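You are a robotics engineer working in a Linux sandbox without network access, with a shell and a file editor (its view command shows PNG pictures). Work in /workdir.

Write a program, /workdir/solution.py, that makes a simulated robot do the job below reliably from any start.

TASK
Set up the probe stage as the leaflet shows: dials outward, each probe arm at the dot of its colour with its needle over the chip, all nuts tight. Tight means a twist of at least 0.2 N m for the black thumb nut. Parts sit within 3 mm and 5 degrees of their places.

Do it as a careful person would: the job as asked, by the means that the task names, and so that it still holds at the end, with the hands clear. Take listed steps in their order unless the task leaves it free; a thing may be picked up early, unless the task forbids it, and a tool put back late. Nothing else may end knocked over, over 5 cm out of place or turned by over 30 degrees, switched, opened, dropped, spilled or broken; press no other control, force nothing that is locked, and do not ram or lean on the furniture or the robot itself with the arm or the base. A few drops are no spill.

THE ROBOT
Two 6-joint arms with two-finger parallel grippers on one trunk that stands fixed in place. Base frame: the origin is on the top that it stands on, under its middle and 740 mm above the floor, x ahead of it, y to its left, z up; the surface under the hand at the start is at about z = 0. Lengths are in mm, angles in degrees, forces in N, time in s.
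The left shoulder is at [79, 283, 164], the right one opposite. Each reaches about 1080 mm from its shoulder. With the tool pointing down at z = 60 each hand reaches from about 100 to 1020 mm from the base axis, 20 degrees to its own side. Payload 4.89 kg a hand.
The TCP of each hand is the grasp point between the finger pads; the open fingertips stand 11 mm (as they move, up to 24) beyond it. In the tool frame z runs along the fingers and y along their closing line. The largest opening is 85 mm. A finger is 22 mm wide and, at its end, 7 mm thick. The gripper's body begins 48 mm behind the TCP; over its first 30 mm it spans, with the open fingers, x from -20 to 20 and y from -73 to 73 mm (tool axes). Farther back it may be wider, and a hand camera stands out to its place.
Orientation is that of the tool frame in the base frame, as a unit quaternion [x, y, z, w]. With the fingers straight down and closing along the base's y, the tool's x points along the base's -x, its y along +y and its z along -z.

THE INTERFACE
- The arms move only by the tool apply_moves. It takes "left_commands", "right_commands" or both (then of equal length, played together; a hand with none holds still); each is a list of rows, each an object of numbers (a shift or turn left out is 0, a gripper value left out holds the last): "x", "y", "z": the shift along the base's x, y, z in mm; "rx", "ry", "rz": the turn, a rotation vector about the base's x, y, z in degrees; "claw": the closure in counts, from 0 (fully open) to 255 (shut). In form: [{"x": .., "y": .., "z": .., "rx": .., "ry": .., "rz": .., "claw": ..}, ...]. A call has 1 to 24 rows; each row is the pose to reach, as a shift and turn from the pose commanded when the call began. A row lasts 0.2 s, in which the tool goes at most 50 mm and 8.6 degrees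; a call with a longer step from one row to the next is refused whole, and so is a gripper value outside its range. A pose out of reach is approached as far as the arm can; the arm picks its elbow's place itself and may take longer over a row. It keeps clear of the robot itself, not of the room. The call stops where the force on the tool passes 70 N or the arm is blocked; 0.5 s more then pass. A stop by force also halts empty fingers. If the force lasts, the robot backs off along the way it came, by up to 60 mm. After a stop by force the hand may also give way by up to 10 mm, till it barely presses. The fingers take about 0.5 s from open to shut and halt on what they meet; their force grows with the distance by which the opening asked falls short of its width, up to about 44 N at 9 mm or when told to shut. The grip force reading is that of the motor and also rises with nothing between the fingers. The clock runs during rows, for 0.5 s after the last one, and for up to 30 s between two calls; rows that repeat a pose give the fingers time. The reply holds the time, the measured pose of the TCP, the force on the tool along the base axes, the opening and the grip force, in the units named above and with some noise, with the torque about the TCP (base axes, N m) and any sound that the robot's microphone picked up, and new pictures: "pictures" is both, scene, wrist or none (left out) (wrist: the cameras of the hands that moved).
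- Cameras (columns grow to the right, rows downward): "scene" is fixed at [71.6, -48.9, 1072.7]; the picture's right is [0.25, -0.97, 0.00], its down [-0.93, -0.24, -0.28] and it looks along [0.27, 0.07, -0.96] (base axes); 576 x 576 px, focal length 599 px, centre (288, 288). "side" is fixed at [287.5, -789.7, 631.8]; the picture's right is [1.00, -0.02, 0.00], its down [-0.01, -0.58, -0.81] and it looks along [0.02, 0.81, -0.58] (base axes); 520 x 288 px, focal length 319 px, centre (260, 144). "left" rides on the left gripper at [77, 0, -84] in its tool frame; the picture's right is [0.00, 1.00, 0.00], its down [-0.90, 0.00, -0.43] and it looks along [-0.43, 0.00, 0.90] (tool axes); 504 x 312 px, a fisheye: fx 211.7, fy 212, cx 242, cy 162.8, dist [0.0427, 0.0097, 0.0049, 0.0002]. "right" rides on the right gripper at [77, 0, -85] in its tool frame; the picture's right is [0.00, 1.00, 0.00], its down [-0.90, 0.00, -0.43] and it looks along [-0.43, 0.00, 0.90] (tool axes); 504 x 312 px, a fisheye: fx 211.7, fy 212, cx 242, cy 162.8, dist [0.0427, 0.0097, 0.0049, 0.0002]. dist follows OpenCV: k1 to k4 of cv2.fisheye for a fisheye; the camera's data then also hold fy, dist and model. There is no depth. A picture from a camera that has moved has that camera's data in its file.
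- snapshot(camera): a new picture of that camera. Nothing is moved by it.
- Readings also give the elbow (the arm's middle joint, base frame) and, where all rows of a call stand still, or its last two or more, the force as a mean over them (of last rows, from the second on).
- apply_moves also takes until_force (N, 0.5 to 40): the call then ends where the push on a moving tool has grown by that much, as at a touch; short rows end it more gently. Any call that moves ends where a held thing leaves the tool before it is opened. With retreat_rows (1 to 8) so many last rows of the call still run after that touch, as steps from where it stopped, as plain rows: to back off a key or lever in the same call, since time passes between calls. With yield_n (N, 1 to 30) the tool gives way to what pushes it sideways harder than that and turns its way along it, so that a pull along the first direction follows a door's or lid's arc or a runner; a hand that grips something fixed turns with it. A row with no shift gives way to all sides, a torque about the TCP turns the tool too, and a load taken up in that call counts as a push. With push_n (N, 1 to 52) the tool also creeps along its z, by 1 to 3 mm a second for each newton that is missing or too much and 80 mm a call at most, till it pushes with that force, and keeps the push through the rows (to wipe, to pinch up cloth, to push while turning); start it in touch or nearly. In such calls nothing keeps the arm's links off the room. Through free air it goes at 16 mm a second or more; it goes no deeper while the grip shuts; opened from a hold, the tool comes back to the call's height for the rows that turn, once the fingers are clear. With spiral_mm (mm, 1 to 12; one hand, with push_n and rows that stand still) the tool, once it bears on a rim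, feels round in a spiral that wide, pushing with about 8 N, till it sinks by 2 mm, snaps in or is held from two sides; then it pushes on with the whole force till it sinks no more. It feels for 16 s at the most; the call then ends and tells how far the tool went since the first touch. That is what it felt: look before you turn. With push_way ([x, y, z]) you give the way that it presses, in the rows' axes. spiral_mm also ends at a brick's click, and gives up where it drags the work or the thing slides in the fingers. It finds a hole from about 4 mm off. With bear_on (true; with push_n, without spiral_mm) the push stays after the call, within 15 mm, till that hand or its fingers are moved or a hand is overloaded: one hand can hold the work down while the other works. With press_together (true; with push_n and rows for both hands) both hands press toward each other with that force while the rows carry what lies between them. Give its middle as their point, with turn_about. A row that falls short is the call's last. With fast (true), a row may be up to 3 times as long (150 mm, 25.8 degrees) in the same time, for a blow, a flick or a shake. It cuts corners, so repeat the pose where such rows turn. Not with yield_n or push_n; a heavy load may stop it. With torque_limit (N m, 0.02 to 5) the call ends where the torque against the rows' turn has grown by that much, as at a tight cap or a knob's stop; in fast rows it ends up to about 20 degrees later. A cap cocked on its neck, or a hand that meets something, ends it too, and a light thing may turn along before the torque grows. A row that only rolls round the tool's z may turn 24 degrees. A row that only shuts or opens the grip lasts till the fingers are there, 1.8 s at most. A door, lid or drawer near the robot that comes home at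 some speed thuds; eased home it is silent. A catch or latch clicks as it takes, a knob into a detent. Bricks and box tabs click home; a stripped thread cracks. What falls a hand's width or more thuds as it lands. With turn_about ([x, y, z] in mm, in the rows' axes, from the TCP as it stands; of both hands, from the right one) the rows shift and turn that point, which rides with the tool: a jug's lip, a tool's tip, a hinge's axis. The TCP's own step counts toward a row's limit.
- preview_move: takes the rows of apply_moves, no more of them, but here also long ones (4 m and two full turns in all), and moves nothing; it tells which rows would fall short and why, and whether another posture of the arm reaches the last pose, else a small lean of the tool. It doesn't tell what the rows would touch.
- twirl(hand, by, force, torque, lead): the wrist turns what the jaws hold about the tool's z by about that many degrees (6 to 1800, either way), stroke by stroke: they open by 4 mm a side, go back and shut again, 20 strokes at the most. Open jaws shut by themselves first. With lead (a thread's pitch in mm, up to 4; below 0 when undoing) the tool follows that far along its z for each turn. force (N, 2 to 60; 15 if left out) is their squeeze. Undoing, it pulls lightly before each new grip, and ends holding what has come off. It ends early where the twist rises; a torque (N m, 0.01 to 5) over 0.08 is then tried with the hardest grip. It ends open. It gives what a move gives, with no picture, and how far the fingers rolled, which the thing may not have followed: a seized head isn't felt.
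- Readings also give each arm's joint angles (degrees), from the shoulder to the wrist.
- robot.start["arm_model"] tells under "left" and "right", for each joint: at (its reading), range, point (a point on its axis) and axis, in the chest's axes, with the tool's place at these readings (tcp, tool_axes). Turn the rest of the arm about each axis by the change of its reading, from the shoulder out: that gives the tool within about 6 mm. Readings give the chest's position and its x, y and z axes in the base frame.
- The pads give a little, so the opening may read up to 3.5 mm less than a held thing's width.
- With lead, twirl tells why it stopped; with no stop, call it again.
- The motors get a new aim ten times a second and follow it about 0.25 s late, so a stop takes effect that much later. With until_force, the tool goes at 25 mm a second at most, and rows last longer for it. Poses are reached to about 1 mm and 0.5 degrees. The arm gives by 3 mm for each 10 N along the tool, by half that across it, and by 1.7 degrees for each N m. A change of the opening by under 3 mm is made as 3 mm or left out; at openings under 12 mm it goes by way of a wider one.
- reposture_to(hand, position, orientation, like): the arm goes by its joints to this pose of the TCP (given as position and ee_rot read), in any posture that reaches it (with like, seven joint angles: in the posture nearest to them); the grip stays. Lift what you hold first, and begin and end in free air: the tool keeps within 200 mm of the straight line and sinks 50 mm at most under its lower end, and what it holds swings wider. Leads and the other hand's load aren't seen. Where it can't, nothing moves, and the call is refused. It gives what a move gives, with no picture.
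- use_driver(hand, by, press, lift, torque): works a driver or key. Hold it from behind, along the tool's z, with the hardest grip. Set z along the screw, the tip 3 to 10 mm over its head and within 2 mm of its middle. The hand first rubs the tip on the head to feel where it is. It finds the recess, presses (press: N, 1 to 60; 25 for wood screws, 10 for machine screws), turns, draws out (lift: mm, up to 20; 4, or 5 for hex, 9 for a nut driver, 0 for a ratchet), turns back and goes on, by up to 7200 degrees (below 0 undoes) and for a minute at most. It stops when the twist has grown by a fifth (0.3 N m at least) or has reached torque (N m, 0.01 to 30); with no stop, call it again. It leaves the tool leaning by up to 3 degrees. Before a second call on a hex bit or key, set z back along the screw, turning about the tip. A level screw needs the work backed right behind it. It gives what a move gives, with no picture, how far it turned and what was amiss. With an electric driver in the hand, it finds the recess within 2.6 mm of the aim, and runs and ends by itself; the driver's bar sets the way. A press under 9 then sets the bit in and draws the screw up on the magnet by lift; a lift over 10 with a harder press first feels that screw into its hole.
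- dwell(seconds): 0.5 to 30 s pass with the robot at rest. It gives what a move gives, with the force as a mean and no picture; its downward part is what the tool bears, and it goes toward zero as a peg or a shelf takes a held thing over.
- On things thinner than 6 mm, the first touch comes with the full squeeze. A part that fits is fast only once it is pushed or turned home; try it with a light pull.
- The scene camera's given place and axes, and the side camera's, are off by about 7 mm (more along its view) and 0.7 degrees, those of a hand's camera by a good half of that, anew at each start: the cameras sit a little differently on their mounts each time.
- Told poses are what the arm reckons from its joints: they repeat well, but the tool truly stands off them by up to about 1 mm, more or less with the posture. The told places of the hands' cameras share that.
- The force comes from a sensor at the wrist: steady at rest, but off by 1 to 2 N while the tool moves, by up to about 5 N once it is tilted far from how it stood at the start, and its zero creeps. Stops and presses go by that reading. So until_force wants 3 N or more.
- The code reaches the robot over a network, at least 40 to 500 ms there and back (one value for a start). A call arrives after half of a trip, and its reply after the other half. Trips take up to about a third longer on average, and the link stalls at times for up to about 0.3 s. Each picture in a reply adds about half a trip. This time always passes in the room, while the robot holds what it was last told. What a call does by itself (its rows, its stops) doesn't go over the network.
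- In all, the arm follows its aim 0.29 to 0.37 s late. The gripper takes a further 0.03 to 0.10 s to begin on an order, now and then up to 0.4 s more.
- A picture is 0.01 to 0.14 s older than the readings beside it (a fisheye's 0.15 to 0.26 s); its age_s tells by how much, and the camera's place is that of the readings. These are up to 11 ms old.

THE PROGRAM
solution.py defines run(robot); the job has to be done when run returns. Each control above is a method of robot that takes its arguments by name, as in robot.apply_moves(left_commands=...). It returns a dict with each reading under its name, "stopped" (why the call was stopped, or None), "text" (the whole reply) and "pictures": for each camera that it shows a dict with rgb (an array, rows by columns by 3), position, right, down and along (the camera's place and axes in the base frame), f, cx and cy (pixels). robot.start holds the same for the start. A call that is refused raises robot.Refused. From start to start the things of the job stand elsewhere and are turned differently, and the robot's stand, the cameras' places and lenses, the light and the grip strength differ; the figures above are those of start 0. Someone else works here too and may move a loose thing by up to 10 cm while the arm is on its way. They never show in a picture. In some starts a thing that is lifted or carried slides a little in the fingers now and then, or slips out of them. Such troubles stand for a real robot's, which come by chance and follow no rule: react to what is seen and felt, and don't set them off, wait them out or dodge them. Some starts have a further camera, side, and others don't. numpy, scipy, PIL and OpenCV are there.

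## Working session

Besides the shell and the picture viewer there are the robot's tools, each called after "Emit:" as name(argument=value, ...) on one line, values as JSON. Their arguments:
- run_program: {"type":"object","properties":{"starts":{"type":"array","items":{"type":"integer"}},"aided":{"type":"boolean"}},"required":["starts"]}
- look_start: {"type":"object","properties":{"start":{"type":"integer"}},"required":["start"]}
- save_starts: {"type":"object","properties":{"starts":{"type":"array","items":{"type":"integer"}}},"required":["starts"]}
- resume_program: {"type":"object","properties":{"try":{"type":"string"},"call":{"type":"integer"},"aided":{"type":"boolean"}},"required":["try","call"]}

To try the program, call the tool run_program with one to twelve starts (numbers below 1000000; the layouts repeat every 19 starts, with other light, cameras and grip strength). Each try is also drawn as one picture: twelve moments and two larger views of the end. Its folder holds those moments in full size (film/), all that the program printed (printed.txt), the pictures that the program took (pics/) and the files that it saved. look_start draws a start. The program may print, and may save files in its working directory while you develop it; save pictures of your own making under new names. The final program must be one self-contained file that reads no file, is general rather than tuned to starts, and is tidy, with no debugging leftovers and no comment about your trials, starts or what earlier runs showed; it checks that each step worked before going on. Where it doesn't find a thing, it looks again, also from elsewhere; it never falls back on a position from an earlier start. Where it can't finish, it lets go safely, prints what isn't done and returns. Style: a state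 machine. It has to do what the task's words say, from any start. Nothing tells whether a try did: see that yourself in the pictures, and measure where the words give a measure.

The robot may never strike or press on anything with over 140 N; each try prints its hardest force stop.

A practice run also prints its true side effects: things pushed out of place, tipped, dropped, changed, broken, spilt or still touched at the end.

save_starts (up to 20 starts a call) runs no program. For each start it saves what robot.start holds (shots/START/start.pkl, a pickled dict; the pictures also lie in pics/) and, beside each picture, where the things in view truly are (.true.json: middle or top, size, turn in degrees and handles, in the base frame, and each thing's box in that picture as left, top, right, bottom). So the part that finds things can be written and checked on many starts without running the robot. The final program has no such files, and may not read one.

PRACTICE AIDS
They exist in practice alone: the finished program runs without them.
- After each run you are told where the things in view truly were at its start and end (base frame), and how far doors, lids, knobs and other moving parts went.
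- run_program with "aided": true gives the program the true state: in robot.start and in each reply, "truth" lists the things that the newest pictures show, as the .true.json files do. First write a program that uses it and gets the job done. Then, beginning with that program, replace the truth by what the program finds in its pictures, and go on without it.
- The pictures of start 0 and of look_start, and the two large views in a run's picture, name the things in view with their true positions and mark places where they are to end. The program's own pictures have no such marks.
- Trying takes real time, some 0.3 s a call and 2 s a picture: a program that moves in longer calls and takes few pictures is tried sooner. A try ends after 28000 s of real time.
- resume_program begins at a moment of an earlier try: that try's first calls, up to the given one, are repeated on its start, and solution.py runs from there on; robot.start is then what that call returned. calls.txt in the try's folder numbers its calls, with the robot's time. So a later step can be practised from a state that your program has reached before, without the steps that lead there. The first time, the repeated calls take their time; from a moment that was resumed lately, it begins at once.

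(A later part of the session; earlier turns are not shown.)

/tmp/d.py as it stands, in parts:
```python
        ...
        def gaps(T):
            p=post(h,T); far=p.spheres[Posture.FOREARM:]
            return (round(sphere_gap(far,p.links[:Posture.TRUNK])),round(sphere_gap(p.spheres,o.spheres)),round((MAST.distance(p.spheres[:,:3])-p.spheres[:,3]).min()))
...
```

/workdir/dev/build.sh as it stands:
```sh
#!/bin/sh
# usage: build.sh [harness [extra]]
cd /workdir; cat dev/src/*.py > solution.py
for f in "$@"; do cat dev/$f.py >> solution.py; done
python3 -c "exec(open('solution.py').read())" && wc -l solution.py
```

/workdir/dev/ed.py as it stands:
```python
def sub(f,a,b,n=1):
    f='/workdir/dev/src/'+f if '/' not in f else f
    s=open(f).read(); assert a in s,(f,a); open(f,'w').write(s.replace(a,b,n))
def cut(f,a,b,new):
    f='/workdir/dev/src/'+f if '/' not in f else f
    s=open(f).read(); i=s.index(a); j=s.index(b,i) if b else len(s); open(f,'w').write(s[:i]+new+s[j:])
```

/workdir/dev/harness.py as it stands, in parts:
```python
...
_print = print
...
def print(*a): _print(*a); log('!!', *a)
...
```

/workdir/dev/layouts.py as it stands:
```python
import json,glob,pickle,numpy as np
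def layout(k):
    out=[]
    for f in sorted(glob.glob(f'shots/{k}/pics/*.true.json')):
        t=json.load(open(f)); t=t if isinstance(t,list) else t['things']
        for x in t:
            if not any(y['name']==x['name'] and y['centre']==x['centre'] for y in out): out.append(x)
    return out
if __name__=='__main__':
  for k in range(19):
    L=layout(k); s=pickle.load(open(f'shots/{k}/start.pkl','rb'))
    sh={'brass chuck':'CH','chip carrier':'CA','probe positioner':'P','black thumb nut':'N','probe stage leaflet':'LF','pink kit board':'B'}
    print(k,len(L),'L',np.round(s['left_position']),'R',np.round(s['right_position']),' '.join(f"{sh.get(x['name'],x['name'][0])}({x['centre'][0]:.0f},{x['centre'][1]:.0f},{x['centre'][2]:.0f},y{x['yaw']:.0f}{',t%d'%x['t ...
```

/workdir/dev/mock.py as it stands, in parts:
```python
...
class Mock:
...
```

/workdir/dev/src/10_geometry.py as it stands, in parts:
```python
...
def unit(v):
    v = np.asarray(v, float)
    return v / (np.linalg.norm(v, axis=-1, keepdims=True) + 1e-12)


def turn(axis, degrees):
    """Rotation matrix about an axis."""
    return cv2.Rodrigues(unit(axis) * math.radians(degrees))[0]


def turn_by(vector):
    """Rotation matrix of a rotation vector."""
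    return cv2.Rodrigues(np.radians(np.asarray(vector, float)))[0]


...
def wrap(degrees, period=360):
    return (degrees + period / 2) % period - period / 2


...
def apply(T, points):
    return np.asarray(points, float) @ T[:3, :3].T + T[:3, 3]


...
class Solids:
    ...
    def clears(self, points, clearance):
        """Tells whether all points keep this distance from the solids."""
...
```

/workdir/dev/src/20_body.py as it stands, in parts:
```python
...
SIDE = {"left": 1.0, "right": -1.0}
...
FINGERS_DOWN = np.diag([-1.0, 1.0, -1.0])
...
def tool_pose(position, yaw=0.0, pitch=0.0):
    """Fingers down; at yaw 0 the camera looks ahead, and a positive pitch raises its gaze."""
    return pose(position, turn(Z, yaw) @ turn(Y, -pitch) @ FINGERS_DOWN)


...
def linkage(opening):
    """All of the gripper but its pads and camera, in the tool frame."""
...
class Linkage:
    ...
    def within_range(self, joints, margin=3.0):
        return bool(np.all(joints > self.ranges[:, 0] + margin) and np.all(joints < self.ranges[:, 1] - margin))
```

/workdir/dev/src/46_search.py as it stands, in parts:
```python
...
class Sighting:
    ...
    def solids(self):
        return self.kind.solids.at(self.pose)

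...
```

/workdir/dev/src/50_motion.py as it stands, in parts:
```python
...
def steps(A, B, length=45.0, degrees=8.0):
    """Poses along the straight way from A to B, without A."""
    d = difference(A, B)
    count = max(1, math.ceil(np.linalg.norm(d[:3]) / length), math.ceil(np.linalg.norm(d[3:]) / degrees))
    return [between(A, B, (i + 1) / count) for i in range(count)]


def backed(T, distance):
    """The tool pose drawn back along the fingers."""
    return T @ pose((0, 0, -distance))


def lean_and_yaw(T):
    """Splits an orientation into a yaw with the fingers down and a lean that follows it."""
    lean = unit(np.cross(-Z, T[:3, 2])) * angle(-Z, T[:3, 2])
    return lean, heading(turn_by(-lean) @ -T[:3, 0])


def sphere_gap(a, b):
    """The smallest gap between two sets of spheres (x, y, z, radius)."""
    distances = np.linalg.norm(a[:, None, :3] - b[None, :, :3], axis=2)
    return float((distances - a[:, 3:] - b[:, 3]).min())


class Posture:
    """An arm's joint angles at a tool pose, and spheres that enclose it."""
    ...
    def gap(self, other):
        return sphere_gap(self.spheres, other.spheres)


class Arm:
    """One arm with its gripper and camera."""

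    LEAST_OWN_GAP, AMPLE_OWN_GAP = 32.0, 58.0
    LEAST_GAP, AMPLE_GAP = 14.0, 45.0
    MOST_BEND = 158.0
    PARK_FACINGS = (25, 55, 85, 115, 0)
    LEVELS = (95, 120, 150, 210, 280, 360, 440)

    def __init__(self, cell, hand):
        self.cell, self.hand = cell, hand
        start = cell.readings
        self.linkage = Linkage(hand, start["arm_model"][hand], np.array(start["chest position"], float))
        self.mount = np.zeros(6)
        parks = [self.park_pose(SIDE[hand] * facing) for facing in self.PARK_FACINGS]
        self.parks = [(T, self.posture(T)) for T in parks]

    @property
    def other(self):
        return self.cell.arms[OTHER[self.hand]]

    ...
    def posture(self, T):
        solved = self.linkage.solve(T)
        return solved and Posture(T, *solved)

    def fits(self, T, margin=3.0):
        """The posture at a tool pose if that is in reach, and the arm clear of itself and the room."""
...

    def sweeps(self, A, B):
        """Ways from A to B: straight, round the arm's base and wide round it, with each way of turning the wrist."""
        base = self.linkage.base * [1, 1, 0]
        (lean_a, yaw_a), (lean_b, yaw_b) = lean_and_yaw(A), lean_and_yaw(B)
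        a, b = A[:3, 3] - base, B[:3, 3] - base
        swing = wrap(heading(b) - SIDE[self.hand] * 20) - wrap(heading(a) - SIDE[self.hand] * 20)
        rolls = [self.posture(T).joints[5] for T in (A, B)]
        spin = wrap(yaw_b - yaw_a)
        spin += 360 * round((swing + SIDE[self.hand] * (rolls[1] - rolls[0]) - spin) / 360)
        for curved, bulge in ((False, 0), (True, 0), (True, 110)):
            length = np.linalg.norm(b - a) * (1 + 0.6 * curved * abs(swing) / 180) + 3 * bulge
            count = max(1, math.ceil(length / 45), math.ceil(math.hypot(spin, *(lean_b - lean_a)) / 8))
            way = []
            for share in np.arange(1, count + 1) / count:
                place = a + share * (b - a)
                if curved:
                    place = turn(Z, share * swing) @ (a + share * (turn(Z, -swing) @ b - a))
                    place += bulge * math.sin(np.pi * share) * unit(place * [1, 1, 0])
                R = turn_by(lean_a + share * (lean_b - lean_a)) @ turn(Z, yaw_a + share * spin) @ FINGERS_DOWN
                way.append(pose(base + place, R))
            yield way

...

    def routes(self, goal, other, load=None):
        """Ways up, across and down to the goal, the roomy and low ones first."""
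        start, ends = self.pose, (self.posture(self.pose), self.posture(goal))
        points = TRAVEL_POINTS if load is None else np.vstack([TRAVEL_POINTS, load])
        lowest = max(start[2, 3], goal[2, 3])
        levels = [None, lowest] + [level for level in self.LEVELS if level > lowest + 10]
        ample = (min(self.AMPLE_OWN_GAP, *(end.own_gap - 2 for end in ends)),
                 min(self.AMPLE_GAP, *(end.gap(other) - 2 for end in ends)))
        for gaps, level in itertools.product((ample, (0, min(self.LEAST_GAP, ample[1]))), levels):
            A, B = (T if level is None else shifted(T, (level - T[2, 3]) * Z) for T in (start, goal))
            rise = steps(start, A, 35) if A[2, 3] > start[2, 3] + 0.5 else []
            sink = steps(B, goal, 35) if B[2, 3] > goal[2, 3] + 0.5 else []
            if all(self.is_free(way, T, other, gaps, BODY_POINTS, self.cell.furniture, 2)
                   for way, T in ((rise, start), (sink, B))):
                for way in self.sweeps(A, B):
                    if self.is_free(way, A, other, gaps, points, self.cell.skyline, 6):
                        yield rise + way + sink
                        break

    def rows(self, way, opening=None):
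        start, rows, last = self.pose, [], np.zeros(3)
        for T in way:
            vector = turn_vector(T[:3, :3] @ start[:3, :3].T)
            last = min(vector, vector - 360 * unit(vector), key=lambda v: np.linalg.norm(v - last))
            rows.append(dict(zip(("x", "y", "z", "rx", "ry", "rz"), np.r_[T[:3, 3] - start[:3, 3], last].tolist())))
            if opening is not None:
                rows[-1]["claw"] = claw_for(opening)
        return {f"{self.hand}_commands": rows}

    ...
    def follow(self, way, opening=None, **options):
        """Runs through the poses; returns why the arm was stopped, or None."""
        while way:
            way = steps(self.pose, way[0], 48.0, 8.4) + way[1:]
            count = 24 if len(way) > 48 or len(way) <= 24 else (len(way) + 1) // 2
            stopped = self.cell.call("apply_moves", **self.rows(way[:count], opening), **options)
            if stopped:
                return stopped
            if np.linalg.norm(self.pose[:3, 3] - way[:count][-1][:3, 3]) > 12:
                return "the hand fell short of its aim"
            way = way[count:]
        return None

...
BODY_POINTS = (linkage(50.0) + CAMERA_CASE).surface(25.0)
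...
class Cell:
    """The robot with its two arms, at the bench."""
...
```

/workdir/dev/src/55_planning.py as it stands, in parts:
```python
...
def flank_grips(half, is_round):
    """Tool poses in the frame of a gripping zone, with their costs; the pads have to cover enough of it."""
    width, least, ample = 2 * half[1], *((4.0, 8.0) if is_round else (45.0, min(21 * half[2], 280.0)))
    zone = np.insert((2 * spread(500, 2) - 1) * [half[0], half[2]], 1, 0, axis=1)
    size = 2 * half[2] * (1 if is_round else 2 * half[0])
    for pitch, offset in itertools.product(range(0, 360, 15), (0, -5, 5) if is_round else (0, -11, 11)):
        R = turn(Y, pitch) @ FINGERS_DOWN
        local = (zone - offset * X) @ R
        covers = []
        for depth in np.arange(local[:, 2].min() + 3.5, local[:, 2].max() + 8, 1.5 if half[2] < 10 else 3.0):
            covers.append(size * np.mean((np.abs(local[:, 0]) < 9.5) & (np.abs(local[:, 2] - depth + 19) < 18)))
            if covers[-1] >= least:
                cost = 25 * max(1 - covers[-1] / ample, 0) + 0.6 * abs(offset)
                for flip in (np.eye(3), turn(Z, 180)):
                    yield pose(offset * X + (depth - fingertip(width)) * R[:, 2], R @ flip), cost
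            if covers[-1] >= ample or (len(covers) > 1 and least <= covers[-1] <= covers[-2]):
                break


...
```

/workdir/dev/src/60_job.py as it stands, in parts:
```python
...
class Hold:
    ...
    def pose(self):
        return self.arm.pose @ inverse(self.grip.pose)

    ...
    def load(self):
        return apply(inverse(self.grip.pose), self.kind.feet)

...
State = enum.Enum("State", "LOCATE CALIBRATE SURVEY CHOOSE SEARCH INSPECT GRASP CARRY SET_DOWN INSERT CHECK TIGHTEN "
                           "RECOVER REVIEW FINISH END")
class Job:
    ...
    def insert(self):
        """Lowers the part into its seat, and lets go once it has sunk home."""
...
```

```bash
cd /workdir; sed -i 's/+ 0.6 \* abs(offset)/+ abs(offset)/' dev/src/55_planning.py; export OMP_NUM_THREADS=1 OPENBLAS_NUM_THREADS=1; seq 0 7 | timeout 560 xargs -P 2 -I{} sh -c 'timeout 200 python3 dev/t20.py {} 2>&1 | cut -c1-200 | head -12 | sed "s/^/{}: /"'
```

```text
1: ^^^^^^^^^^^^^^^^^^^^^^^^^^^^^^^^
1:            for way, T in ((rise, start), (sink, B))):
1:            ^^^^^^^^^^^^^^^^^^^^^^^^^^^^^^^^^^^^^^^^^
1:   File "dev/src/50_motion.py", line 168, in <genexpr>
1:     if all(self.is_free(way, T, other, gaps, BODY_POINTS, self.cell.furniture, 2)
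1:            ~~~~~~~~~~~~^^^^^^^^^^^^^^^^^^^^^^^^^^^^^^^^^^^^^^^^^^^^^^^^^^^^^^^^^^
1:   File "dev/src/50_motion.py", line 149, in is_free
1:     if (not posture or np.abs(posture.joints - last.joints).max() > 45
1:                                                ^^^^^^^^^^^
1: AttributeError: 'NoneType' object has no attribute 'joints'
1: 
1: sim 321 s, real 6 s, 66 pictures
0: grasp: no free way for the right hand
0: ^^^^^^^^^^^^^^^^^^^^^^^^^^^^^^^^
0:            for way, T in ((rise, start), (sink, B))):
0:            ^^^^^^^^^^^^^^^^^^^^^^^^^^^^^^^^^^^^^^^^^
0:   File "dev/src/50_motion.py", line 168, in <genexpr>
0:     if all(self.is_free(way, T, other, gaps, BODY_POINTS, self.cell.furniture, 2)
0:            ~~~~~~~~~~~~^^^^^^^^^^^^^^^^^^^^^^^^^^^^^^^^^^^^^^^^^^^^^^^^^^^^^^^^^^
0:   File "dev/src/50_motion.py", line 149, in is_free
0:     if (not posture or np.abs(posture.joints - last.joints).max() > 45
0:                                                ^^^^^^^^^^^
0: AttributeError: 'NoneType' object has no attribute 'joints'
0: 
3: ^^^^^^^^^^^^^^^^^^^^^^^^^^^^^^^^
3:            for way, T in ((rise, start), (sink, B))):
3:            ^^^^^^^^^^^^^^^^^^^^^^^^^^^^^^^^^^^^^^^^^
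3:   File "dev/src/50_motion.py", line 168, in <genexpr>
3:     if all(self.is_free(way, T, other, gaps, BODY_POINTS, self.cell.furniture, 2)
3:            ~~~~~~~~~~~~^^^^^^^^^^^^^^^^^^^^^^^^^^^^^^^^^^^^^^^^^^^^^^^^^^^^^^^^^^
3:   File "dev/src/50_motion.py", line 149, in is_free
3:     if (not posture or np.abs(posture.joints - last.joints).max() > 45
3:                                                ^^^^^^^^^^^
3: AttributeError: 'NoneType' object has no attribute 'joints'
3: 
3: sim 81 s, real 2 s, 23 pictures
2: ^^^^^^^^^^^
2:   File "dev/src/50_motion.py", line 208, in move
2:     stopped = self.follow(way, opening, **options)
2:   File "dev/src/50_motion.py", line 198, in follow
2:     stopped = self.cell.call("apply_moves", **self.rows(way[:count], opening), **options)
2:   File "<string>", line 13, in call
2:   File "dev/src/50_motion.py", line 299, in call
2:     reply = getattr(self.robot, name)(**arguments)
2:   File "/workdir/dev/t20.py", line 24, in apply_moves
2:     super().apply_moves(**kw)
2:     ~~~~~~~~~~~~~~~~~~~^^^^^^
2:   File "<string>", line 18, in apply_moves
4: grasp: no free way for the left hand
4: grasp: no free way for the left hand
4: grasp: no free way for the left hand
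4: The probe stage is set up and all nuts are tight.
4: sim 643 s, real 14 s, 136 pictures
4: 4 calls 265 cpu 14
5: grasp: no free way for the right hand
5: ^^^^^^^^^^^^^^^^^^^^^^^^^^^^^^^^
5:            for way, T in ((rise, start), (sink, B))):
5:            ^^^^^^^^^^^^^^^^^^^^^^^^^^^^^^^^^^^^^^^^^
5:   File "dev/src/50_motion.py", line 168, in <genexpr>
5:     if all(self.is_free(way, T, other, gaps, BODY_POINTS, self.cell.furniture, 2)
5:            ~~~~~~~~~~~~^^^^^^^^^^^^^^^^^^^^^^^^^^^^^^^^^^^^^^^^^^^^^^^^^^^^^^^^^^
5:   File "dev/src/50_motion.py", line 149, in is_free
5:     if (not posture or np.abs(posture.joints - last.joints).max() > 45
5:                                                ^^^^^^^^^^^
5: AttributeError: 'NoneType' object has no attribute 'joints'
5: 
7: ^^^^^^^^^^^^^^^^^^^^^^^^^^^^^^^^
7:            for way, T in ((rise, start), (sink, B))):
7:            ^^^^^^^^^^^^^^^^^^^^^^^^^^^^^^^^^^^^^^^^^
7:   File "dev/src/50_motion.py", line 168, in <genexpr>
7:     if all(self.is_free(way, T, other, gaps, BODY_POINTS, self.cell.furniture, 2)
7:            ~~~~~~~~~~~~^^^^^^^^^^^^^^^^^^^^^^^^^^^^^^^^^^^^^^^^^^^^^^^^^^^^^^^^^^
7:   File "dev/src/50_motion.py", line 149, in is_free
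7:     if (not posture or np.abs(posture.joints - last.joints).max() > 45
7:                                                ^^^^^^^^^^^
7: AttributeError: 'NoneType' object has no attribute 'joints'
7: 
7: sim 180 s, real 4 s, 42 pictures
6: ^^^^^^^^^^^^^^^^^^^^^^^^^^^^^^^^
6:            for way, T in ((rise, start), (sink, B))):
6:            ^^^^^^^^^^^^^^^^^^^^^^^^^^^^^^^^^^^^^^^^^
6:   File "dev/src/50_motion.py", line 168, in <genexpr>
6:     if all(self.is_free(way, T, other, gaps, BODY_POINTS, self.cell.furniture, 2)
6:            ~~~~~~~~~~~~^^^^^^^^^^^^^^^^^^^^^^^^^^^^^^^^^^^^^^^^^^^^^^^^^^^^^^^^^^
6:   File "dev/src/50_motion.py", line 149, in is_free
6:     if (not posture or np.abs(posture.joints - last.joints).max() > 45
6:                                                ^^^^^^^^^^^
6: AttributeError: 'NoneType' object has no attribute 'joints'
6: 
6: sim 364 s, real 7 s, 74 pictures
```

```bash
cd /workdir; cat > /tmp/e.py <<'EOF'
import sys; sys.path.insert(0,'/workdir/dev')
from ed import *
f='50_motion.py'
sub(f,"if (not posture or np.abs(posture.joints - last.joints).max() > 45","if (not posture or not last or np.abs(posture.joints - last.joints).max() > 45")
sub(f,"            way = steps(self.pose, way[0], 48.0, 8.4) + way[1:]\n","            way = [T for A, B in zip([self.pose] + way, way) for T in steps(A, B, 48.0, 8.3)]\n")
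EOF
python3 /tmp/e.py; export OMP_NUM_THREADS=1 OPENBLAS_NUM_THREADS=1; seq 0 18 | timeout 560 xargs -P 2 -I{} sh -c 'timeout 200 python3 dev/t20.py {} 2>&1 | cut -c1-200 | tail -8 | uniq -c | tr "\n" "|" | tr -s " " | sed "s/^/{}: /"; echo'
```

```text
0:  5 grasp: no free way for the left hand| 1 Not done: the thumb nut at the green dot, the thumb nut at the blue dot| 1 sim 751 s, real 20 s, 159 pictures| 1 0 calls 306 cpu 20|
1:  5 grasp: no free way for the left hand| 1 Not done: the thumb nut at the green dot| 1 sim 752 s, real 28 s, 161 pictures| 1 1 calls 312 cpu 28|
2:  1 The probe stage is set up and all nuts are tight.| 1 sim 764 s, real 13 s, 145 pictures| 1 2 calls 304 cpu 13|
3:  5 grasp: no free way for the right hand| 1 The probe stage is set up and all nuts are tight.| 1 sim 755 s, real 17 s, 151 pictures| 1 3 calls 310 cpu 17|
4:  3 grasp: no free way for the left hand| 1 The probe stage is set up and all nuts are tight.| 1 sim 643 s, real 14 s, 136 pictures| 1 4 calls 265 cpu 14|
5:  1 grasp: no free way for the right hand| 1 grasp: no free way for the left hand| 1 The probe stage is set up and all nuts are tight.| 1 sim 693 s, real 15 s, 139 pictures| 1 5 calls 276 cpu 15|
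6:  2 grasp: no free way for the right hand| 1 carry: the blue probe arm cannot be brought to its place as it is held| 1 grasp: no free way for the left hand| 1 The probe stage is set up and all nuts are tight.| 1 sim 790 s, real 22 s, 146 pictures| 1 6 calls 315 cpu 22|
8:  1 grasp: no free way for the left hand| 1 The probe stage is set up and all nuts are tight.| 1 sim 814 s, real 16 s, 157 pictures| 1 8 calls 332 cpu 16|
7:  1 grasp: no free way for the left hand| 1 grasp: there is no way to take the thumb nut| 3 grasp: no free way for the left hand| 1 Not done: the thumb nut at the green dot, the thumb nut at the blue dot| 1 sim 717 s, real 31 s, 138 pictures| 1 7 calls 313 cpu 31|
9:  1 grasp: no free way for the left hand| 2 grasp: no free way for the right hand| 1 The probe stage is set up and all nuts are tight.| 1 sim 743 s, real 18 s, 139 pictures| 1 9 calls 304 cpu 18|
10:  5 grasp: no free way for the left hand| 1 Not done: the red probe arm at the red dot, the thumb nut at the red dot| 1 sim 712 s, real 16 s, 147 pictures| 1 10 calls 293 cpu 16|
12:  1 The probe stage is set up and all nuts are tight.| 1 sim 784 s, real 15 s, 145 pictures| 1 12 calls 304 cpu 15|
11:  1 grasp: no free way for the right hand| 4 grasp: no free way for the left hand| 1 The probe stage is set up and all nuts are tight.| 1 sim 820 s, real 19 s, 161 pictures| 1 11 calls 327 cpu 19|
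13:  3 grasp: no free way for the right hand| 1 The probe stage is set up and all nuts are tight.| 1 sim 652 s, real 13 s, 136 pictures| 1 13 calls 259 cpu 13|
14:  4 grasp: no free way for the right hand| 1 grasp: no free way for the left hand| 1 The probe stage is set up and all nuts are tight.| 1 sim 723 s, real 16 s, 146 pictures| 1 14 calls 284 cpu 16|
16:  1 grasp: no free way for the right hand| 1 The probe stage is set up and all nuts are tight.| 1 sim 680 s, real 12 s, 132 pictures| 1 16 calls 263 cpu 12|
15:  5 grasp: no free way for the right hand| 1 Not done: the thumb nut at the red dot| 1 sim 775 s, real 21 s, 161 pictures| 1 15 calls 315 cpu 21|
17:  1 The probe stage is set up and all nuts are tight.| 1 sim 642 s, real 12 s, 130 pictures| 1 17 calls 255 cpu 12|
18:  4 grasp: no free way for the right hand| 1 grasp: no free way for the left hand| 1 The probe stage is set up and all nuts are tight.| 1 sim 684 s, real 15 s, 140 pictures| 1 18 calls 275 cpu 15|
```

```bash
cd /workdir; cat > dev/why.py <<'EOF'
WHY=collections.Counter()
def is_free(self, way, start, other, gaps, points, solids, clearance):
    last = self.posture(start); kind='cross' if clearance==6 else 'vert'
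    for T in way:
        p = self.fits(T, margin=0.5); r=None
        if not last: r='start'
        elif not p:
            q=self.posture(T)
            r=('reach' if not q else 'range%s'%np.flatnonzero((q.joints<self.linkage.ranges[:,0]+.5)|(q.joints>self.linkage.ranges[:,1]-.5)) if not self.linkage.within_range(q.joints,.5) else 'bend' if q.joints[2]>self.MOST_BEND else 'j5' if not 25<q.joints[4]<155 else 'own' if q.own_gap<29.5 else 'hand' if sphere_gap(q.hand,q.links[Posture.TRUNK:Posture.FOREARM-3])<0 else 'room')
        elif np.abs(p.joints - last.joints).max() > 45: r='jump'
        elif p.own_gap<gaps[0]: r='owngap'
        elif p.gap(other)<gaps[1]: r='other'
        elif not solids.clears(apply(T, points), clearance): r='solids'
        if r:
            if gaps[0]==0: WHY[kind+':'+r]+=1
            return False
        last=p
    return True
Arm.is_free=is_free
_travel=Arm.travel
def travel(self,goal,*a,**k):
    WHY.clear()
    try: _travel(self,goal,*a,**k)
    except NoWay:
        p=self.posture(goal)
        _print(K,_STATE[0],self.hand[0],self.pose[:3,3].round(),'->',goal[:3,3].round(),'J',p.joints.round(),'own %.0f'%p.own_gap,'oth',self.other.pose[:3,3].round(),dict(WHY.most_common(4))); raise
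Arm.travel=travel
EOF
export OMP_NUM_THREADS=1 OPENBLAS_NUM_THREADS=1; for k in 0 3 4 7 10 13 15; do timeout 200 python3 dev/t20.py $k "exec(open('dev/why.py').read())" 2>&1 | grep -e '->' | awk 'NR<=3 || NR%6==0' | tr -s ' ' | cut -c1-220| head -6; done; python3 -c "
import pickle;print(pickle.load(open('shots/0/start.pkl','rb'))['arm_model']['left']['range'])"
```

```text
0 GRASP r [ 25. -812. 370.] -> [105. 189. 76.] J [ 73. 25. 101. 125. 90. 9.] own 274 oth [106. 187. 85.] {'vert:other': 8, 'cross:reach': 4, 'cross:solids': 4, 'cross:room': 4}
0 GRASP l [ 25. 812. 370.] -> [ 226. -328. 81.] J [ 67. 43. 69. 112. 90. -5.] own 280 oth [ 244. -317. 91.] {'cross:reach': 2, 'cross:room': 2, 'cross:solids': 2, 'vert:other': 2}
0 GRASP l [ 25. 812. 370.] -> [ 89. -244. 73.] J [ 76. 31. 91. 123. 90. -11.] own 281 oth [ 71. -233. 83.] {'vert:other': 8, 'cross:reach': 4, 'cross:solids': 4, 'cross:room': 4}
0 GRASP l [ 25. 812. 370.] -> [ 89. -244. 73.] J [ 76. 31. 91. 123. 90. 4.] own 281 oth [ 71. -233. 83.] {'vert:other': 8, 'cross:range[0]': 4, 'cross:solids': 4, 'cross:room': 4}
0 GRASP l [ 25. 812. 370.] -> [ 89. -244. 73.] J [ 76. 31. 91. 123. 90. -56.] own 281 oth [ 71. -233. 83.] {'vert:other': 8, 'cross:reach': 4, 'cross:solids': 4, 'cross:room': 4}
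3 GRASP r [ 225. -777. 370.] -> [113. 260. 77.] J [ 76. 34. 86. 119. 96. -81.] own 281 oth [134. 233. 81.] {'vert:other': 8, 'cross:reach': 4, 'cross:solids': 4, 'cross:room': 4}
3 GRASP r [ 225. -777. 370.] -> [113. 260. 77.] J [ 76. 34. 86. 119. 96. 99.] own 281 oth [106. 233. 81.] {'cross:solids': 8, 'vert:other': 8, 'cross:reach': 4}
3 GRASP r [ 225. -777. 370.] -> [140. 248. 80.] J [ 68. 31. 91. 123. 81. -89.] own 281 oth [134. 233. 81.] {'cross:room': 8, 'vert:other': 8, 'cross:solids': 4}
3 GRASP r [ 225. -777. 370.] -> [ 96. 267. 75.] J [ 83. 38. 80. 112. 110. 107.] own 280 oth [106. 233. 81.] {'cross:solids': 8, 'vert:other': 8, 'cross:reach': 4}
4 GRASP l [ 25. 812. 370.] -> [ 131. -281. 76.] J [ 73. 36. 84. 120. 89. -60.] own 281 oth [ 137. -269. 83.] {'vert:other': 4, 'cross:reach': 2, 'cross:solids': 2, 'cross:room': 2}
4 GRASP l [ 25. 812. 370.] -> [ 143. -267. 76.] J [ 67. 31. 95. 133. 75. -65.] own 281 oth [ 130. -267. 83.] {'cross:room': 8, 'vert:other': 8, 'cross:reach': 4}
4 GRASP l [ 25. 812. 370.] -> [ 143. -267. 76.] J [ 67. 31. 95. 133. 75. 115.] own 281 oth [ 137. -269. 83.] {'cross:room': 4, 'vert:other': 4, 'cross:reach': 2}
7 GRASP l [226. 777. 370.] -> [ 257. -384. 81.] J [ 67. 53. 52. 105. 90. -16.] own 280 oth [ 258. -384. 94.] {'cross:room': 12, 'vert:start': 8}
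7 GRASP l [ 25. 812. 370.] -> [ 257. -384. 81.] J [ 67. 53. 52. 105. 90. -16.] own 280 oth [ 258. -384. 94.] {'cross:room': 8, 'vert:start': 8, 'cross:reach': 4}
7 INSPECT l [ 25. 812. 370.] -> [ 175. -460. 88.] J [ 66. 58. 47. 108. 60. -83.] own 280 oth [ 258. -384. 94.] {'cross:room': 8, 'vert:start': 8, 'cross:reach': 4}
7 INSPECT l [ 25. 812. 370.] -> [ 175. -460. 88.] J [ 66. 58. 47. 108. 60. -83.] own 280 oth [ 258. -384. 94.] {'cross:room': 8, 'vert:start': 8, 'cross:reach': 4}
7 INSPECT l [ 25. 812. 370.] -> [ 192. -450. 148.] J [ 69. 57. 35. 95. 75. -81.] own 279 oth [ 258. -384. 94.] {'cross:room': 8, 'vert:start': 8, 'cross:reach': 4}
7 INSPECT l [ 25. 812. 370.] -> [ 192. -450. 148.] J [ 69. 57. 35. 95. 75. -81.] own 279 oth [ 257. -363. 91.] {'cross:room': 8, 'vert:start': 8, 'cross:reach': 4}
10 GRASP l [226. 777. 370.] -> [ 211. -279. 83.] J [ 72. 36. 84. 125. 104. 70.] own 282 oth [ 254. -255. 86.] {'cross:solids': 4, 'vert:other': 4, 'cross:room': 2}
10 GRASP l [226. 777. 370.] -> [ 211. -279. 83.] J [ 72. 36. 84. 125. 104. -110.] own 282 oth [ 240. -264. 90.] {'cross:room': 14, 'cross:solids': 4, 'vert:other': 4, 'cross:other': 4}
10 GRASP l [226. 777. 370.] -> [ 194. -278. 75.] J [ 78. 38. 87. 133. 119. 75.] own 283 oth [ 226. -255. 86.] {'cross:solids': 4, 'vert:other': 4, 'cross:reach': 2}
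10 GRASP l [226. 777. 370.] -> [ 188. -278. 66.] J [ 82. 42. 88. 139. 134. 78.] own 284 oth [ 226. -255. 86.] {'cross:solids': 8, 'vert:other': 8, 'cross:reach': 4}
13 GRASP r [ 25. -812. 370.] -> [139. 244. 76.] J [ 72. 31. 91. 124. 90. -20.] own 282 oth [132. 232. 83.] {'vert:other': 8, 'cross:reach': 4, 'cross:solids': 4, 'cross:room': 4}
13 GRASP r [ 25. -812. 370.] -> [139. 244. 76.] J [ 72. 31. 91. 124. 90. 160.] own 282 oth [132. 232. 83.] {'cross:solids': 4, 'vert:other': 4, 'cross:reach': 2}
13 GRASP r [ 430. -286. 370.] -> [ 68. 237. 73.] J [ 78. 31. 93. 123. 90. -12.] own 281 oth [ 50. 226. 83.] {'cross:solids': 10, 'vert:other': 8, 'cross:other': 2}
15 GRASP r [ 430. -286. 370.] -> [ 89. 221. 73.] J [ 75. 29. 96. 124. 90. -18.] own 279 oth [ 71. 210. 83.] {'cross:solids': 12, 'vert:other': 8}
15 GRASP r [ 430. -286. 370.] -> [ 89. 221. 73.] J [ 75. 29. 96. 124. 90. -18.] own 279 oth [ 71. 210. 83.] {'cross:solids': 12, 'vert:other': 8}
15 GRASP r [ 430. -286. 370.] -> [ 89. 221. 73.] J [ 75. 29. 96. 124. 90. -3.] own 279 oth [ 71. 210. 83.] {'cross:solids': 12, 'vert:other': 8}
15 GRASP r [ 430. -286. 370.] -> [ 89. 221. 73.] J [ 75. 29. 96. 124. 90. -48.] own 279 oth [ 71. 210. 83.] {'cross:solids': 12, 'vert:other': 8}
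15 GRASP r [ 430. -286. 370.] -> [ 89. 221. 73.] J [ 75. 29. 96. 124. 90. -93.] own 279 oth [ 71. 210. 83.] {'cross:solids': 12, 'vert:other': 8}
[[-170.0, 170.0], [-95.0, 112.0], [0.0, 0.0], [2.0, 164.0], [-66.0, 273.0], [-170.0, 170.0], [-175.0, 175.0]]
```

```bash
cd /workdir; cat > /tmp/e.py <<'EOF'
import sys; sys.path.insert(0,'/workdir/dev')
from ed import *
f='50_motion.py'
cut(f,"    def sweeps(self, A, B):","    def is_free",'''    def sweeps(self, A, B):
        """Ways from A to B: straight, with the wrist going round the arm's base, and wide round it."""
        base, wrist = self.linkage.base * [1, 1, 0], self.linkage.hand
        (lean_a, yaw_a), (lean_b, yaw_b) = lean_and_yaw(A), lean_and_yaw(B)
        joints_a, joints_b = self.posture(A).joints, self.posture(B).joints
        swing = -SIDE[self.hand] * (joints_b[0] - joints_a[0])
        spin = wrap(yaw_b - yaw_a)
        spin += 360 * round((swing + SIDE[self.hand] * (joints_b[5] - joints_a[5]) - spin) / 360)
        for back, arc, bulge in ((0, 0, 0), (wrist, swing, 0), (wrist, swing, 70), (wrist, swing, 160)):
            a, b = (backed(T, back)[:3, 3] - base for T in (A, B))
            length = np.linalg.norm(B[:3, 3] - A[:3, 3]) * (1 + 0.6 * abs(arc) / 180) + 3 * bulge
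            count = max(1, math.ceil(length / 42), math.ceil(math.hypot(spin, *(lean_b - lean_a)) / 7.8))
            way = []
            for share in np.arange(1, count + 1) / count:
                place, lean = (turn(Z, share * arc) @ (p + share * (turn(Z, -arc) @ q - p))
                               for p, q in ((a, b), (lean_a, lean_b)))
                place += bulge * math.sin(np.pi * share) * unit(place * [1, 1, 0])
                way.append(backed(pose(base + place, turn_by(lean) @ turn(Z, yaw_a + share * spin) @ FINGERS_DOWN), -back))
            yield way

''')
sub(f,"""            if all(self.is_free(way, T, other, gaps, BODY_POINTS""","""            if self.posture(A) and self.posture(B) and all(self.is_free(way, T, other, gaps, BODY_POINTS""")
sub(f,"not posture or not last or","not posture or")
sub('/workdir/dev/why.py',"WHY[kind+':'+r]","WHY[self.hand[0]+kind+':'+r]")
sub('/workdir/dev/why.py',"most_common(4)","most_common(6)")
EOF
python3 /tmp/e.py; export OMP_NUM_THREADS=1 OPENBLAS_NUM_THREADS=1; for k in 0 3 4 7 10 13 15; do timeout 200 python3 dev/t20.py $k "exec(open('dev/why.py').read())" 2>&1 | grep -e '->' | awk 'NR<=2 || NR%6==0' | tr -s ' ' | cut -c1-250| head -4; done
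```

```text
0 GRASP r [ 25. -812. 370.] -> [105. 189. 76.] J [ 73. 25. 101. 125. 90. 9.] own 274 oth [106. 187. 85.] {'rcross:solids': 12, 'rvert:other': 8, 'rcross:reach': 4}
0 GRASP l [ 25. 812. 370.] -> [ 226. -328. 81.] J [ 67. 43. 69. 112. 90. -5.] own 280 oth [ 244. -317. 91.] {'lcross:room': 4, 'lcross:reach': 2, 'lcross:solids': 2, 'lvert:other': 2}
0 GRASP l [ 25. 812. 370.] -> [ 89. -244. 73.] J [ 76. 31. 91. 123. 90. 4.] own 281 oth [ 71. -233. 83.] {'lcross:room': 8, 'lvert:other': 8, 'lcross:reach': 4, 'lcross:solids': 4}
0 GRASP l [ 25. 812. 370.] -> [ 89. -244. 73.] J [ 76. 31. 91. 123. 90. -56.] own 281 oth [ 71. -233. 83.] {'lcross:room': 8, 'lvert:other': 8, 'lcross:reach': 4, 'lcross:solids': 4}
3 GRASP r [ 225. -777. 370.] -> [113. 260. 77.] J [ 76. 34. 86. 119. 96. -81.] own 281 oth [134. 233. 81.] {'rcross:room': 8, 'rvert:other': 8, 'rcross:reach': 4, 'rcross:solids': 4}
3 GRASP r [ 225. -777. 370.] -> [113. 260. 77.] J [ 76. 34. 86. 119. 96. 99.] own 281 oth [106. 233. 81.] {'rcross:solids': 12, 'rvert:other': 8, 'rcross:reach': 4}
3 GRASP r [ 225. -777. 370.] -> [ 96. 267. 75.] J [ 83. 38. 80. 112. 110. 107.] own 280 oth [106. 233. 81.] {'rcross:room': 8, 'rvert:other': 8, 'rcross:reach': 4, 'rcross:solids': 4}
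4 GRASP l [ 25. 812. 370.] -> [ 131. -281. 76.] J [ 73. 36. 84. 120. 89. -60.] own 281 oth [ 137. -269. 83.] {'lcross:room': 4, 'lvert:other': 4, 'lcross:reach': 2, 'lcross:solids': 2}
4 GRASP l [ 25. 812. 370.] -> [ 143. -267. 76.] J [ 67. 31. 95. 133. 75. -65.] own 281 oth [ 130. -267. 83.] {'lcross:room': 8, 'lvert:other': 8, 'lcross:reach': 4, 'lcross:solids': 4}
7 GRASP l [226. 777. 370.] -> [ 257. -384. 81.] J [ 67. 53. 52. 105. 90. -16.] own 280 oth [ 258. -384. 94.] {'lcross:room': 16}
7 GRASP l [ 25. 812. 370.] -> [ 257. -384. 81.] J [ 67. 53. 52. 105. 90. -16.] own 280 oth [ 258. -384. 94.] {'lcross:room': 12, 'lcross:reach': 4}
7 INSPECT l [ 25. 812. 370.] -> [ 175. -460. 88.] J [ 66. 58. 47. 108. 60. -83.] own 280 oth [ 258. -384. 94.] {'lcross:room': 12, 'lcross:reach': 4}
7 INSPECT l [ 25. 812. 370.] -> [ 192. -450. 148.] J [ 69. 57. 35. 95. 75. -81.] own 279 oth [ 258. -384. 94.] {'lcross:room': 12, 'lcross:reach': 4}
10 GRASP l [226. 777. 370.] -> [ 211. -279. 83.] J [ 72. 36. 84. 125. 104. 70.] own 282 oth [ 254. -255. 86.] {'lcross:solids': 6, 'lvert:other': 4, 'lcross:room': 2}
10 GRASP l [226. 777. 370.] -> [ 211. -279. 83.] J [ 72. 36. 84. 125. 104. -110.] own 282 oth [ 240. -264. 90.] {'lcross:room': 22, 'lcross:solids': 4, 'lvert:other': 4, 'lcross:other': 4, 'lcross:reach': 2}
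10 GRASP l [226. 777. 370.] -> [ 188. -278. 66.] J [ 82. 42. 88. 139. 134. 78.] own 284 oth [ 226. -255. 86.] {'lcross:solids': 8, 'lvert:other': 8, 'lcross:reach': 4, 'lcross:room': 4}
13 GRASP r [ 25. -812. 370.] -> [139. 244. 76.] J [ 72. 31. 91. 124. 90. -20.] own 282 oth [132. 232. 83.] {'rcross:room': 8, 'rvert:other': 8, 'rcross:reach': 4, 'rcross:solids': 4}
13 GRASP r [ 25. -812. 370.] -> [139. 244. 76.] J [ 72. 31. 91. 124. 90. 160.] own 282 oth [132. 232. 83.] {'rcross:solids': 6, 'rvert:other': 4, 'rcross:reach': 2}
15 GRASP r [ 430. -286. 370.] -> [ 89. 221. 73.] J [ 75. 29. 96. 124. 90. -18.] own 279 oth [ 71. 210. 83.] {'rcross:solids': 14, 'rvert:other': 8, 'rcross:other': 2}
15 GRASP r [ 430. -286. 370.] -> [ 89. 221. 73.] J [ 75. 29. 96. 124. 90. -18.] own 279 oth [ 71. 210. 83.] {'rcross:solids': 14, 'rvert:other': 8, 'rcross:other': 2}
15 GRASP r [ 430. -286. 370.] -> [ 89. 221. 73.] J [ 75. 29. 96. 124. 90. -48.] own 279 oth [ 71. 210. 83.] {'rcross:solids': 14, 'rvert:other': 8, 'rcross:other': 2}
15 GRASP r [ 430. -286. 370.] -> [ 89. 221. 73.] J [ 75. 29. 96. 124. 90. -93.] own 279 oth [ 71. 210. 83.] {'rcross:solids': 14, 'rvert:other': 8, 'rcross:other': 2}
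```

```bash
cd /workdir; cat > /tmp/e.py <<'EOF'
import sys; sys.path.insert(0,'/workdir/dev')
from ed import *
f='50_motion.py'
sub(f,'''    def routes(self, goal, other, load=None):
        """Ways up, across and down to the goal, the roomy and low ones first."""
        start, ends = self.pose, (self.posture(self.pose), self.posture(goal))
''','''    def direct_routes(self, start, goal, other, load):
        """Ways up, across and down to the goal, the roomy and low ones first."""
        ends = self.posture(start), self.posture(goal)
''')
sub(f,'''    def rows(self, way''','''    def routes(self, goal, other, load=None):
        """The direct ways to the goal, and then those by way of a place in front of the robot."""
        start = self.pose
        yield from self.direct_routes(start, goal, other, load)
        roll = np.clip((self.posture(start).joints[5] + self.posture(goal).joints[5]) / 2, -120, 120)
        for x, y, z in self.HUBS:
            place = np.array([x, SIDE[self.hand] * y, z], float)
            facing = -SIDE[self.hand] * self.posture(tool_pose(place)).joints[0]
            hub = tool_pose(place, facing + SIDE[self.hand] * roll)
            if self.fits(hub) and self.posture(hub).gap(other) > self.AMPLE_GAP:
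                first = next(self.direct_routes(start, hub, other, load), None)
                second = first and next(self.direct_routes(hub, goal, other, load), None)
                if second:
                    yield first + second

    def rows(self, way''')
sub(f,"    LEVELS = (95, 120, 150, 210, 280, 360, 440)\n","    LEVELS = (95, 120, 150, 210, 280, 360, 440)\n    HUBS = ((300, 0, 150), (290, -200, 125), (330, 200, 200), (300, -100, 280))\n")
EOF
python3 /tmp/e.py; python3 - <<'EOF'
import pickle,glob
for f in sorted(glob.glob('dev/src/[0-6]*.py')): exec(compile(open(f).read(),f,'exec'))
exec(open('dev/mock.py').read()); np.set_printoptions(precision=1,suppress=True)
c=Cell(Mock(0))
for a in c.arms.values():
    P=np.array([300,0,150.]); facing=-SIDE[a.hand]*a.posture(tool_pose(P)).joints[0]
    print(a.linkage.base,a.linkage.offsets,a.posture(tool_pose(P,facing+SIDE[a.hand]*50)).joints)
EOF
export OMP_NUM_THREADS=1 OPENBLAS_NUM_THREADS=1; seq 0 18 | timeout 560 xargs -P 2 -I{} sh -c "timeout 200 python3 dev/t20.py {} \"exec(open('dev/why.py').read())\" 2>&1 | grep -v '^The probe\|^sim\|no free way' | tr -s ' ' | cut -c1-230 | head -4"
```

```text
[ 60. 420. 164.] [-138.   -7. -134.] [ 44.2   3.4 116.6 120.1  90.   50. ]
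[  60. -420.  164.] [138.   7. 134.] [ 44.2   3.4 116.6 120.   90.   50. ]
1 calls 288 cpu 13
0 calls 305 cpu 14
3 calls 269 cpu 12
2 calls 306 cpu 15
4 calls 263 cpu 12
5 calls 269 cpu 13
7 calls 320 cpu 13
6 GRASP r [ 430. -286. 370.] -> [195. 361. 65.] J [59. 58. 49. 80. 52. 51.] own 279 oth [ 25. 812. 370.] {'rcross:solids': 28, 'rcross:other': 24, 'rvert:other': 22}
6 GRASP r [ 430. -286. 370.] -> [195. 361. 65.] J [ 59. 58. 49. 80. 52. -129.] own 279 oth [ 25. 812. 370.] {'rcross:other': 13, 'lcross:other': 12, 'rcross:solids': 11, 'rvert:other': 9}
6 calls 300 cpu 16
9 calls 279 cpu 12
8 calls 326 cpu 14
10 calls 329 cpu 14
11 calls 301 cpu 14
13 calls 259 cpu 12
12 calls 306 cpu 14
14 calls 261 cpu 12
15 calls 297 cpu 13
16 calls 265 cpu 12
17 calls 256 cpu 11
18 calls 262 cpu 12
```

```bash
cd /workdir; cat > dev/stop_early.py <<'EOF'
def STOP(job, state): return (job.cell.readings['clock'] > 2400 or sum(job.setbacks.values()) >= 6) and state in (State.CHOOSE, State.RECOVER)
EOF
dev/build.sh harness stop_early
```

```text
2388 solution.py
```

Emit:
run_program(starts=[0,1,2], aided=true)

```text
start 0: the program ran to its end; ended at 46 s after 31 calls; force stops 0; side effects: none; picture: runs/010_start0/film.png
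truly, at the start (base frame, mm): brass chuck middle [409.0, 230.0, 16.0], turned -142.0 degrees; chip carrier middle [462.0, -235.0, 16.0], turned 3.0 degrees; probe positioner middle [190.0, 347.0, 25.0], turned -89.0 degrees; red probe arm middle [250.0, -223.0, 21.0], turned -90.0 degrees; probe positioner middle [340.0, -362.0, 25.0], turned 34.0 degrees; blue probe arm middle [94.0, 165.0, 6.0], turned 64.0 degrees; probe positioner middle [335.0, 358.0, 25.0], turned 89.0 degrees; yellow probe arm middle [172.0, -238.0, 14.0], turned 76.0 degrees; probe positioner middle [104.0, -144.0, 17.0], turned -121.0 degrees; green probe arm middle [225.0, 221.0, 14.0], turned -93.0 degrees; black thumb nut middle [89.0, -244.0, 7.0], turned -162.0 degrees; black thumb nut middle [288.0, 291.0, 15.0], turned 13.0 degrees; black thumb nut middle [226.0, -328.0, 15.0], turned 93.0 degrees; black thumb nut middle [64.0, 287.0, 7.0], turned 88.0 degrees; probe stage leaflet middle [603.0, -9.0, 133.0], turned -88.0 degrees; pink kit board middle [325.0, -10.0, 8.0], turned -90.0 degrees
truly, at the end (base frame, mm): brass chuck middle [409.0, 230.0, 16.0], turned -142.0 degrees; chip carrier middle [462.0, -235.0, 16.0], turned 3.0 degrees; probe positioner middle [190.0, 347.0, 25.0], turned -89.0 degrees; red probe arm middle [250.0, -223.0, 21.0], turned -90.0 degrees; probe positioner middle [340.0, -362.0, 25.0], turned 34.0 degrees; blue probe arm middle [94.0, 165.0, 6.0], turned 64.0 degrees; probe positioner middle [335.0, 358.0, 25.0], turned 89.0 degrees; yellow probe arm middle [172.0, -238.0, 14.0], turned 76.0 degrees; probe positioner middle [104.0, -144.0, 17.0], turned -121.0 degrees; green probe arm middle [225.0, 221.0, 14.0], turned -93.0 degrees;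 black thumb nut middle [89.0, -244.0, 7.0], turned -162.0 degrees; black thumb nut middle [288.0, 291.0, 15.0], turned 13.0 degrees; black thumb nut middle [226.0, -328.0, 15.0], turned 93.0 degrees; black thumb nut middle [64.0, 287.0, 7.0], turned 88.0 degrees; probe stage middle [273.0, -10.0, 44.0], turned -90.0 degrees; pink kit board middle [325.0, -10.0, 8.0], turned -90.0 degrees
res, self.bench.stage))
                               ~~~~~~~~~~~^^^^^^^^^^^^^^^^^^^^^^^^^^^^^^^^
  File "solution.py", line 793, in dot_colours
    rgb = np.log(picture.sample(picture.project(dot[picture.shows(dot, STAGE.core)])) + 8)
                 ~~~~~~~~~~~~~~^^^^^^^^^^^^^^^^^^^^^^^^^^^^^^^^^^^^^^^^^^^^^^^^^^^^^^
  File "solution.py", line 643, in sample
    values = cv2.remap(layer, rows, None, cv2.INTER_LINEAR, borderMode=cv2.BORDER_REPLICATE)
cv2.error: OpenCV(4.12.0) /io/opencv/modules/imgproc/src/imgwarp.cpp:1703: error: (-215:Assertion failed) !_map1.empty() in function 'remap'


sim 45 s, real 30 s, 9 pictures

start 1: the program ran to its end; ended at 1589 s after 597 calls; force stops 0; side effects: none; picture: runs/010_start1/film.png
truly, at the start (base frame, mm): brass chuck middle [355.0, 360.0, 16.0], turned 74.0 degrees; chip carrier middle [454.0, -260.0, 16.0], turned -2.0 degrees; probe positioner middle [306.0, 187.0, 25.0], turned 90.0 degrees; red probe arm middle [250.0, -223.0, 21.0], turned -90.0 degrees; probe positioner middle [266.0, -411.0, 21.0], turned -108.0 degrees; blue probe arm middle [197.0, 203.0, 21.0], turned 90.0 degrees; probe positioner middle [306.0, 277.0, 25.0], turned 90.0 degrees; yellow probe arm middle [154.0, -240.0, 11.0], turned -121.0 degrees; probe positioner middle [23.0, -111.0, 17.0], turned 49.0 degrees;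 green probe arm middle [250.0, 203.0, 21.0], turned 90.0 degrees; black thumb nut middle [167.0, -331.0, 15.0], turned 5.0 degrees; black thumb nut middle [244.0, 288.0, 15.0], turned -139.0 degrees; black thumb nut middle [322.0, -358.0, 15.0], turned 98.0 degrees; black thumb nut middle [130.0, 153.0, 7.0], turned -68.0 degrees; probe stage leaflet middle [609.0, 89.0, 133.0], turned -89.0 degrees; pink kit board middle [325.0, -10.0, 8.0], turned -90.0 degrees
truly, at the end (base frame, mm): brass chuck middle [272.0, -10.0, 34.0], turned 76.0 degrees; chip carrier middle [272.0, -10.0, 46.0], turned -90.0 degrees; probe positioner middle [318.0, 65.0, 43.0], turned 58.0 degrees; red probe arm middle [300.0, 36.0, 60.0], turned 58.0 degrees; probe positioner middle [224.0, -85.0, 43.0], turned -122.0 degrees; blue probe arm middle [300.0, -56.0, 60.0], turned -58.0 degrees; probe positioner middle [224.0, 65.0, 43.0], turned 122.0 degrees; yellow probe arm middle [241.0, 36.0, 60.0], turned 121.0 degrees; probe positioner middle [318.0, -85.0, 43.0], turned -58.0 degrees; green probe arm middle [242.0, -56.0, 60.0], turned -122.0 degrees; black thumb nut middle [228.0, -80.0, 75.0], turned -1.0 degrees; black thumb nut middle [315.0, 59.0, 75.0], turned -150.0 degrees; black thumb nut middle [315.0, -80.0, 75.0], turned 79.0 degrees; black thumb nut middle [228.0, 59.0, 75.0], turned -95.0 degrees; probe stage leaflet middle [609.0, 89.0, 133.0], turned -89.0 degrees
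The probe stage is set up and all nuts are tight.
sim 1588 s, real 1748 s, 147 pictures

start 2: the program ran to its end; ended at 1685 s after 1000 calls; force stops 0; side effects: none; picture: runs/010_start2/film.png
truly, at the start (base frame, mm): brass chuck middle [467.0, 253.0, 16.0], turned -93.0 degrees; chip carrier middle [380.0, -313.0, 16.0], turned 82.0 degrees; probe positioner middle [29.0, 96.0, 17.0], turned -23.0 degrees; red probe arm middle [310.0, -202.0, 14.0], turned 76.0 degrees; probe positioner middle [296.0, -396.0, 24.0], turned 113.0 degrees; blue probe arm middle [197.0, 203.0, 21.0], turned 90.0 degrees; probe positioner middle [316.0, 178.0, 25.0], turned -120.0 degrees; yellow probe arm middle [206.0, -207.0, 15.0], turned 67.0 degrees; probe positioner middle [4.0, -121.0, 17.0], turned -136.0 degrees; green probe arm middle [231.0, 190.0, 14.0], turned 109.0 degrees; black thumb nut middle [199.0, -288.0, 15.0], turned -118.0 degrees; black thumb nut middle [251.0, 305.0, 15.0], turned -90.0 degrees; black thumb nut middle [288.0, -285.0, 15.0], turned -66.0 degrees; black thumb nut middle [71.0, 176.0, 7.0], turned 41.0 degrees; probe stage leaflet middle [590.0, -10.0, 133.0], turned -90.0 degrees; pink kit board middle [325.0, -10.0, 8.0], turned -90.0 degrees
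truly, at the end (base frame, mm): brass chuck middle [273.0, -10.0, 34.0], turned -80.0 degrees; chip carrier middle [273.0, -10.0, 46.0], turned -90.0 degrees; probe positioner middle [29.0, 96.0, 17.0], turned -23.0 degrees; red probe arm middle [310.0, -202.0, 14.0], turned 76.0 degrees; probe positioner middle [296.0, -396.0, 24.0], turned 113.0 degrees; blue probe arm middle [197.0, 203.0, 21.0], turned 90.0 degrees; probe positioner middle [226.0, -85.0, 43.0], turned -121.0 degrees; yellow probe arm middle [206.0, -207.0, 15.0], turned 67.0 degrees; probe positioner middle [320.0, -85.0, 43.0], turned -58.0 degrees; green probe arm middle [231.0, 190.0, 14.0], turned 109.0 degrees; black thumb nut middle [199.0, -288.0, 15.0], turned -118.0 degrees; black thumb nut middle [251.0, 305.0, 15.0], turned -90.0 degrees; black thumb nut middle [288.0, -285.0, 15.0], turned -66.0 degrees; black thumb nut middle [71.0, 176.0, 7.0], turned 41.0 degrees
check: the chip carrier does not sit as it should
survey: the hand fell short of its aim
insert: the positioner at the green dot does not go into its place
inspect: the chip carrier is no longer there
inspect: the chip carrier is no longer there
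inspect: the chip carrier is no longer there
Not done: the chip carrier, the positioner at the red dot, the positioner at the yellow dot, the red probe arm at the red dot, the yellow probe arm at the yellow dot, the green probe arm at the green dot, the blue probe arm at the blue dot, the thumb nut at the red dot, the thumb nut at the yellow dot, the thumb nut at the green dot, the thumb nut at the blue dot
sim 1685 s, real 1286 s, 263 pictures
```

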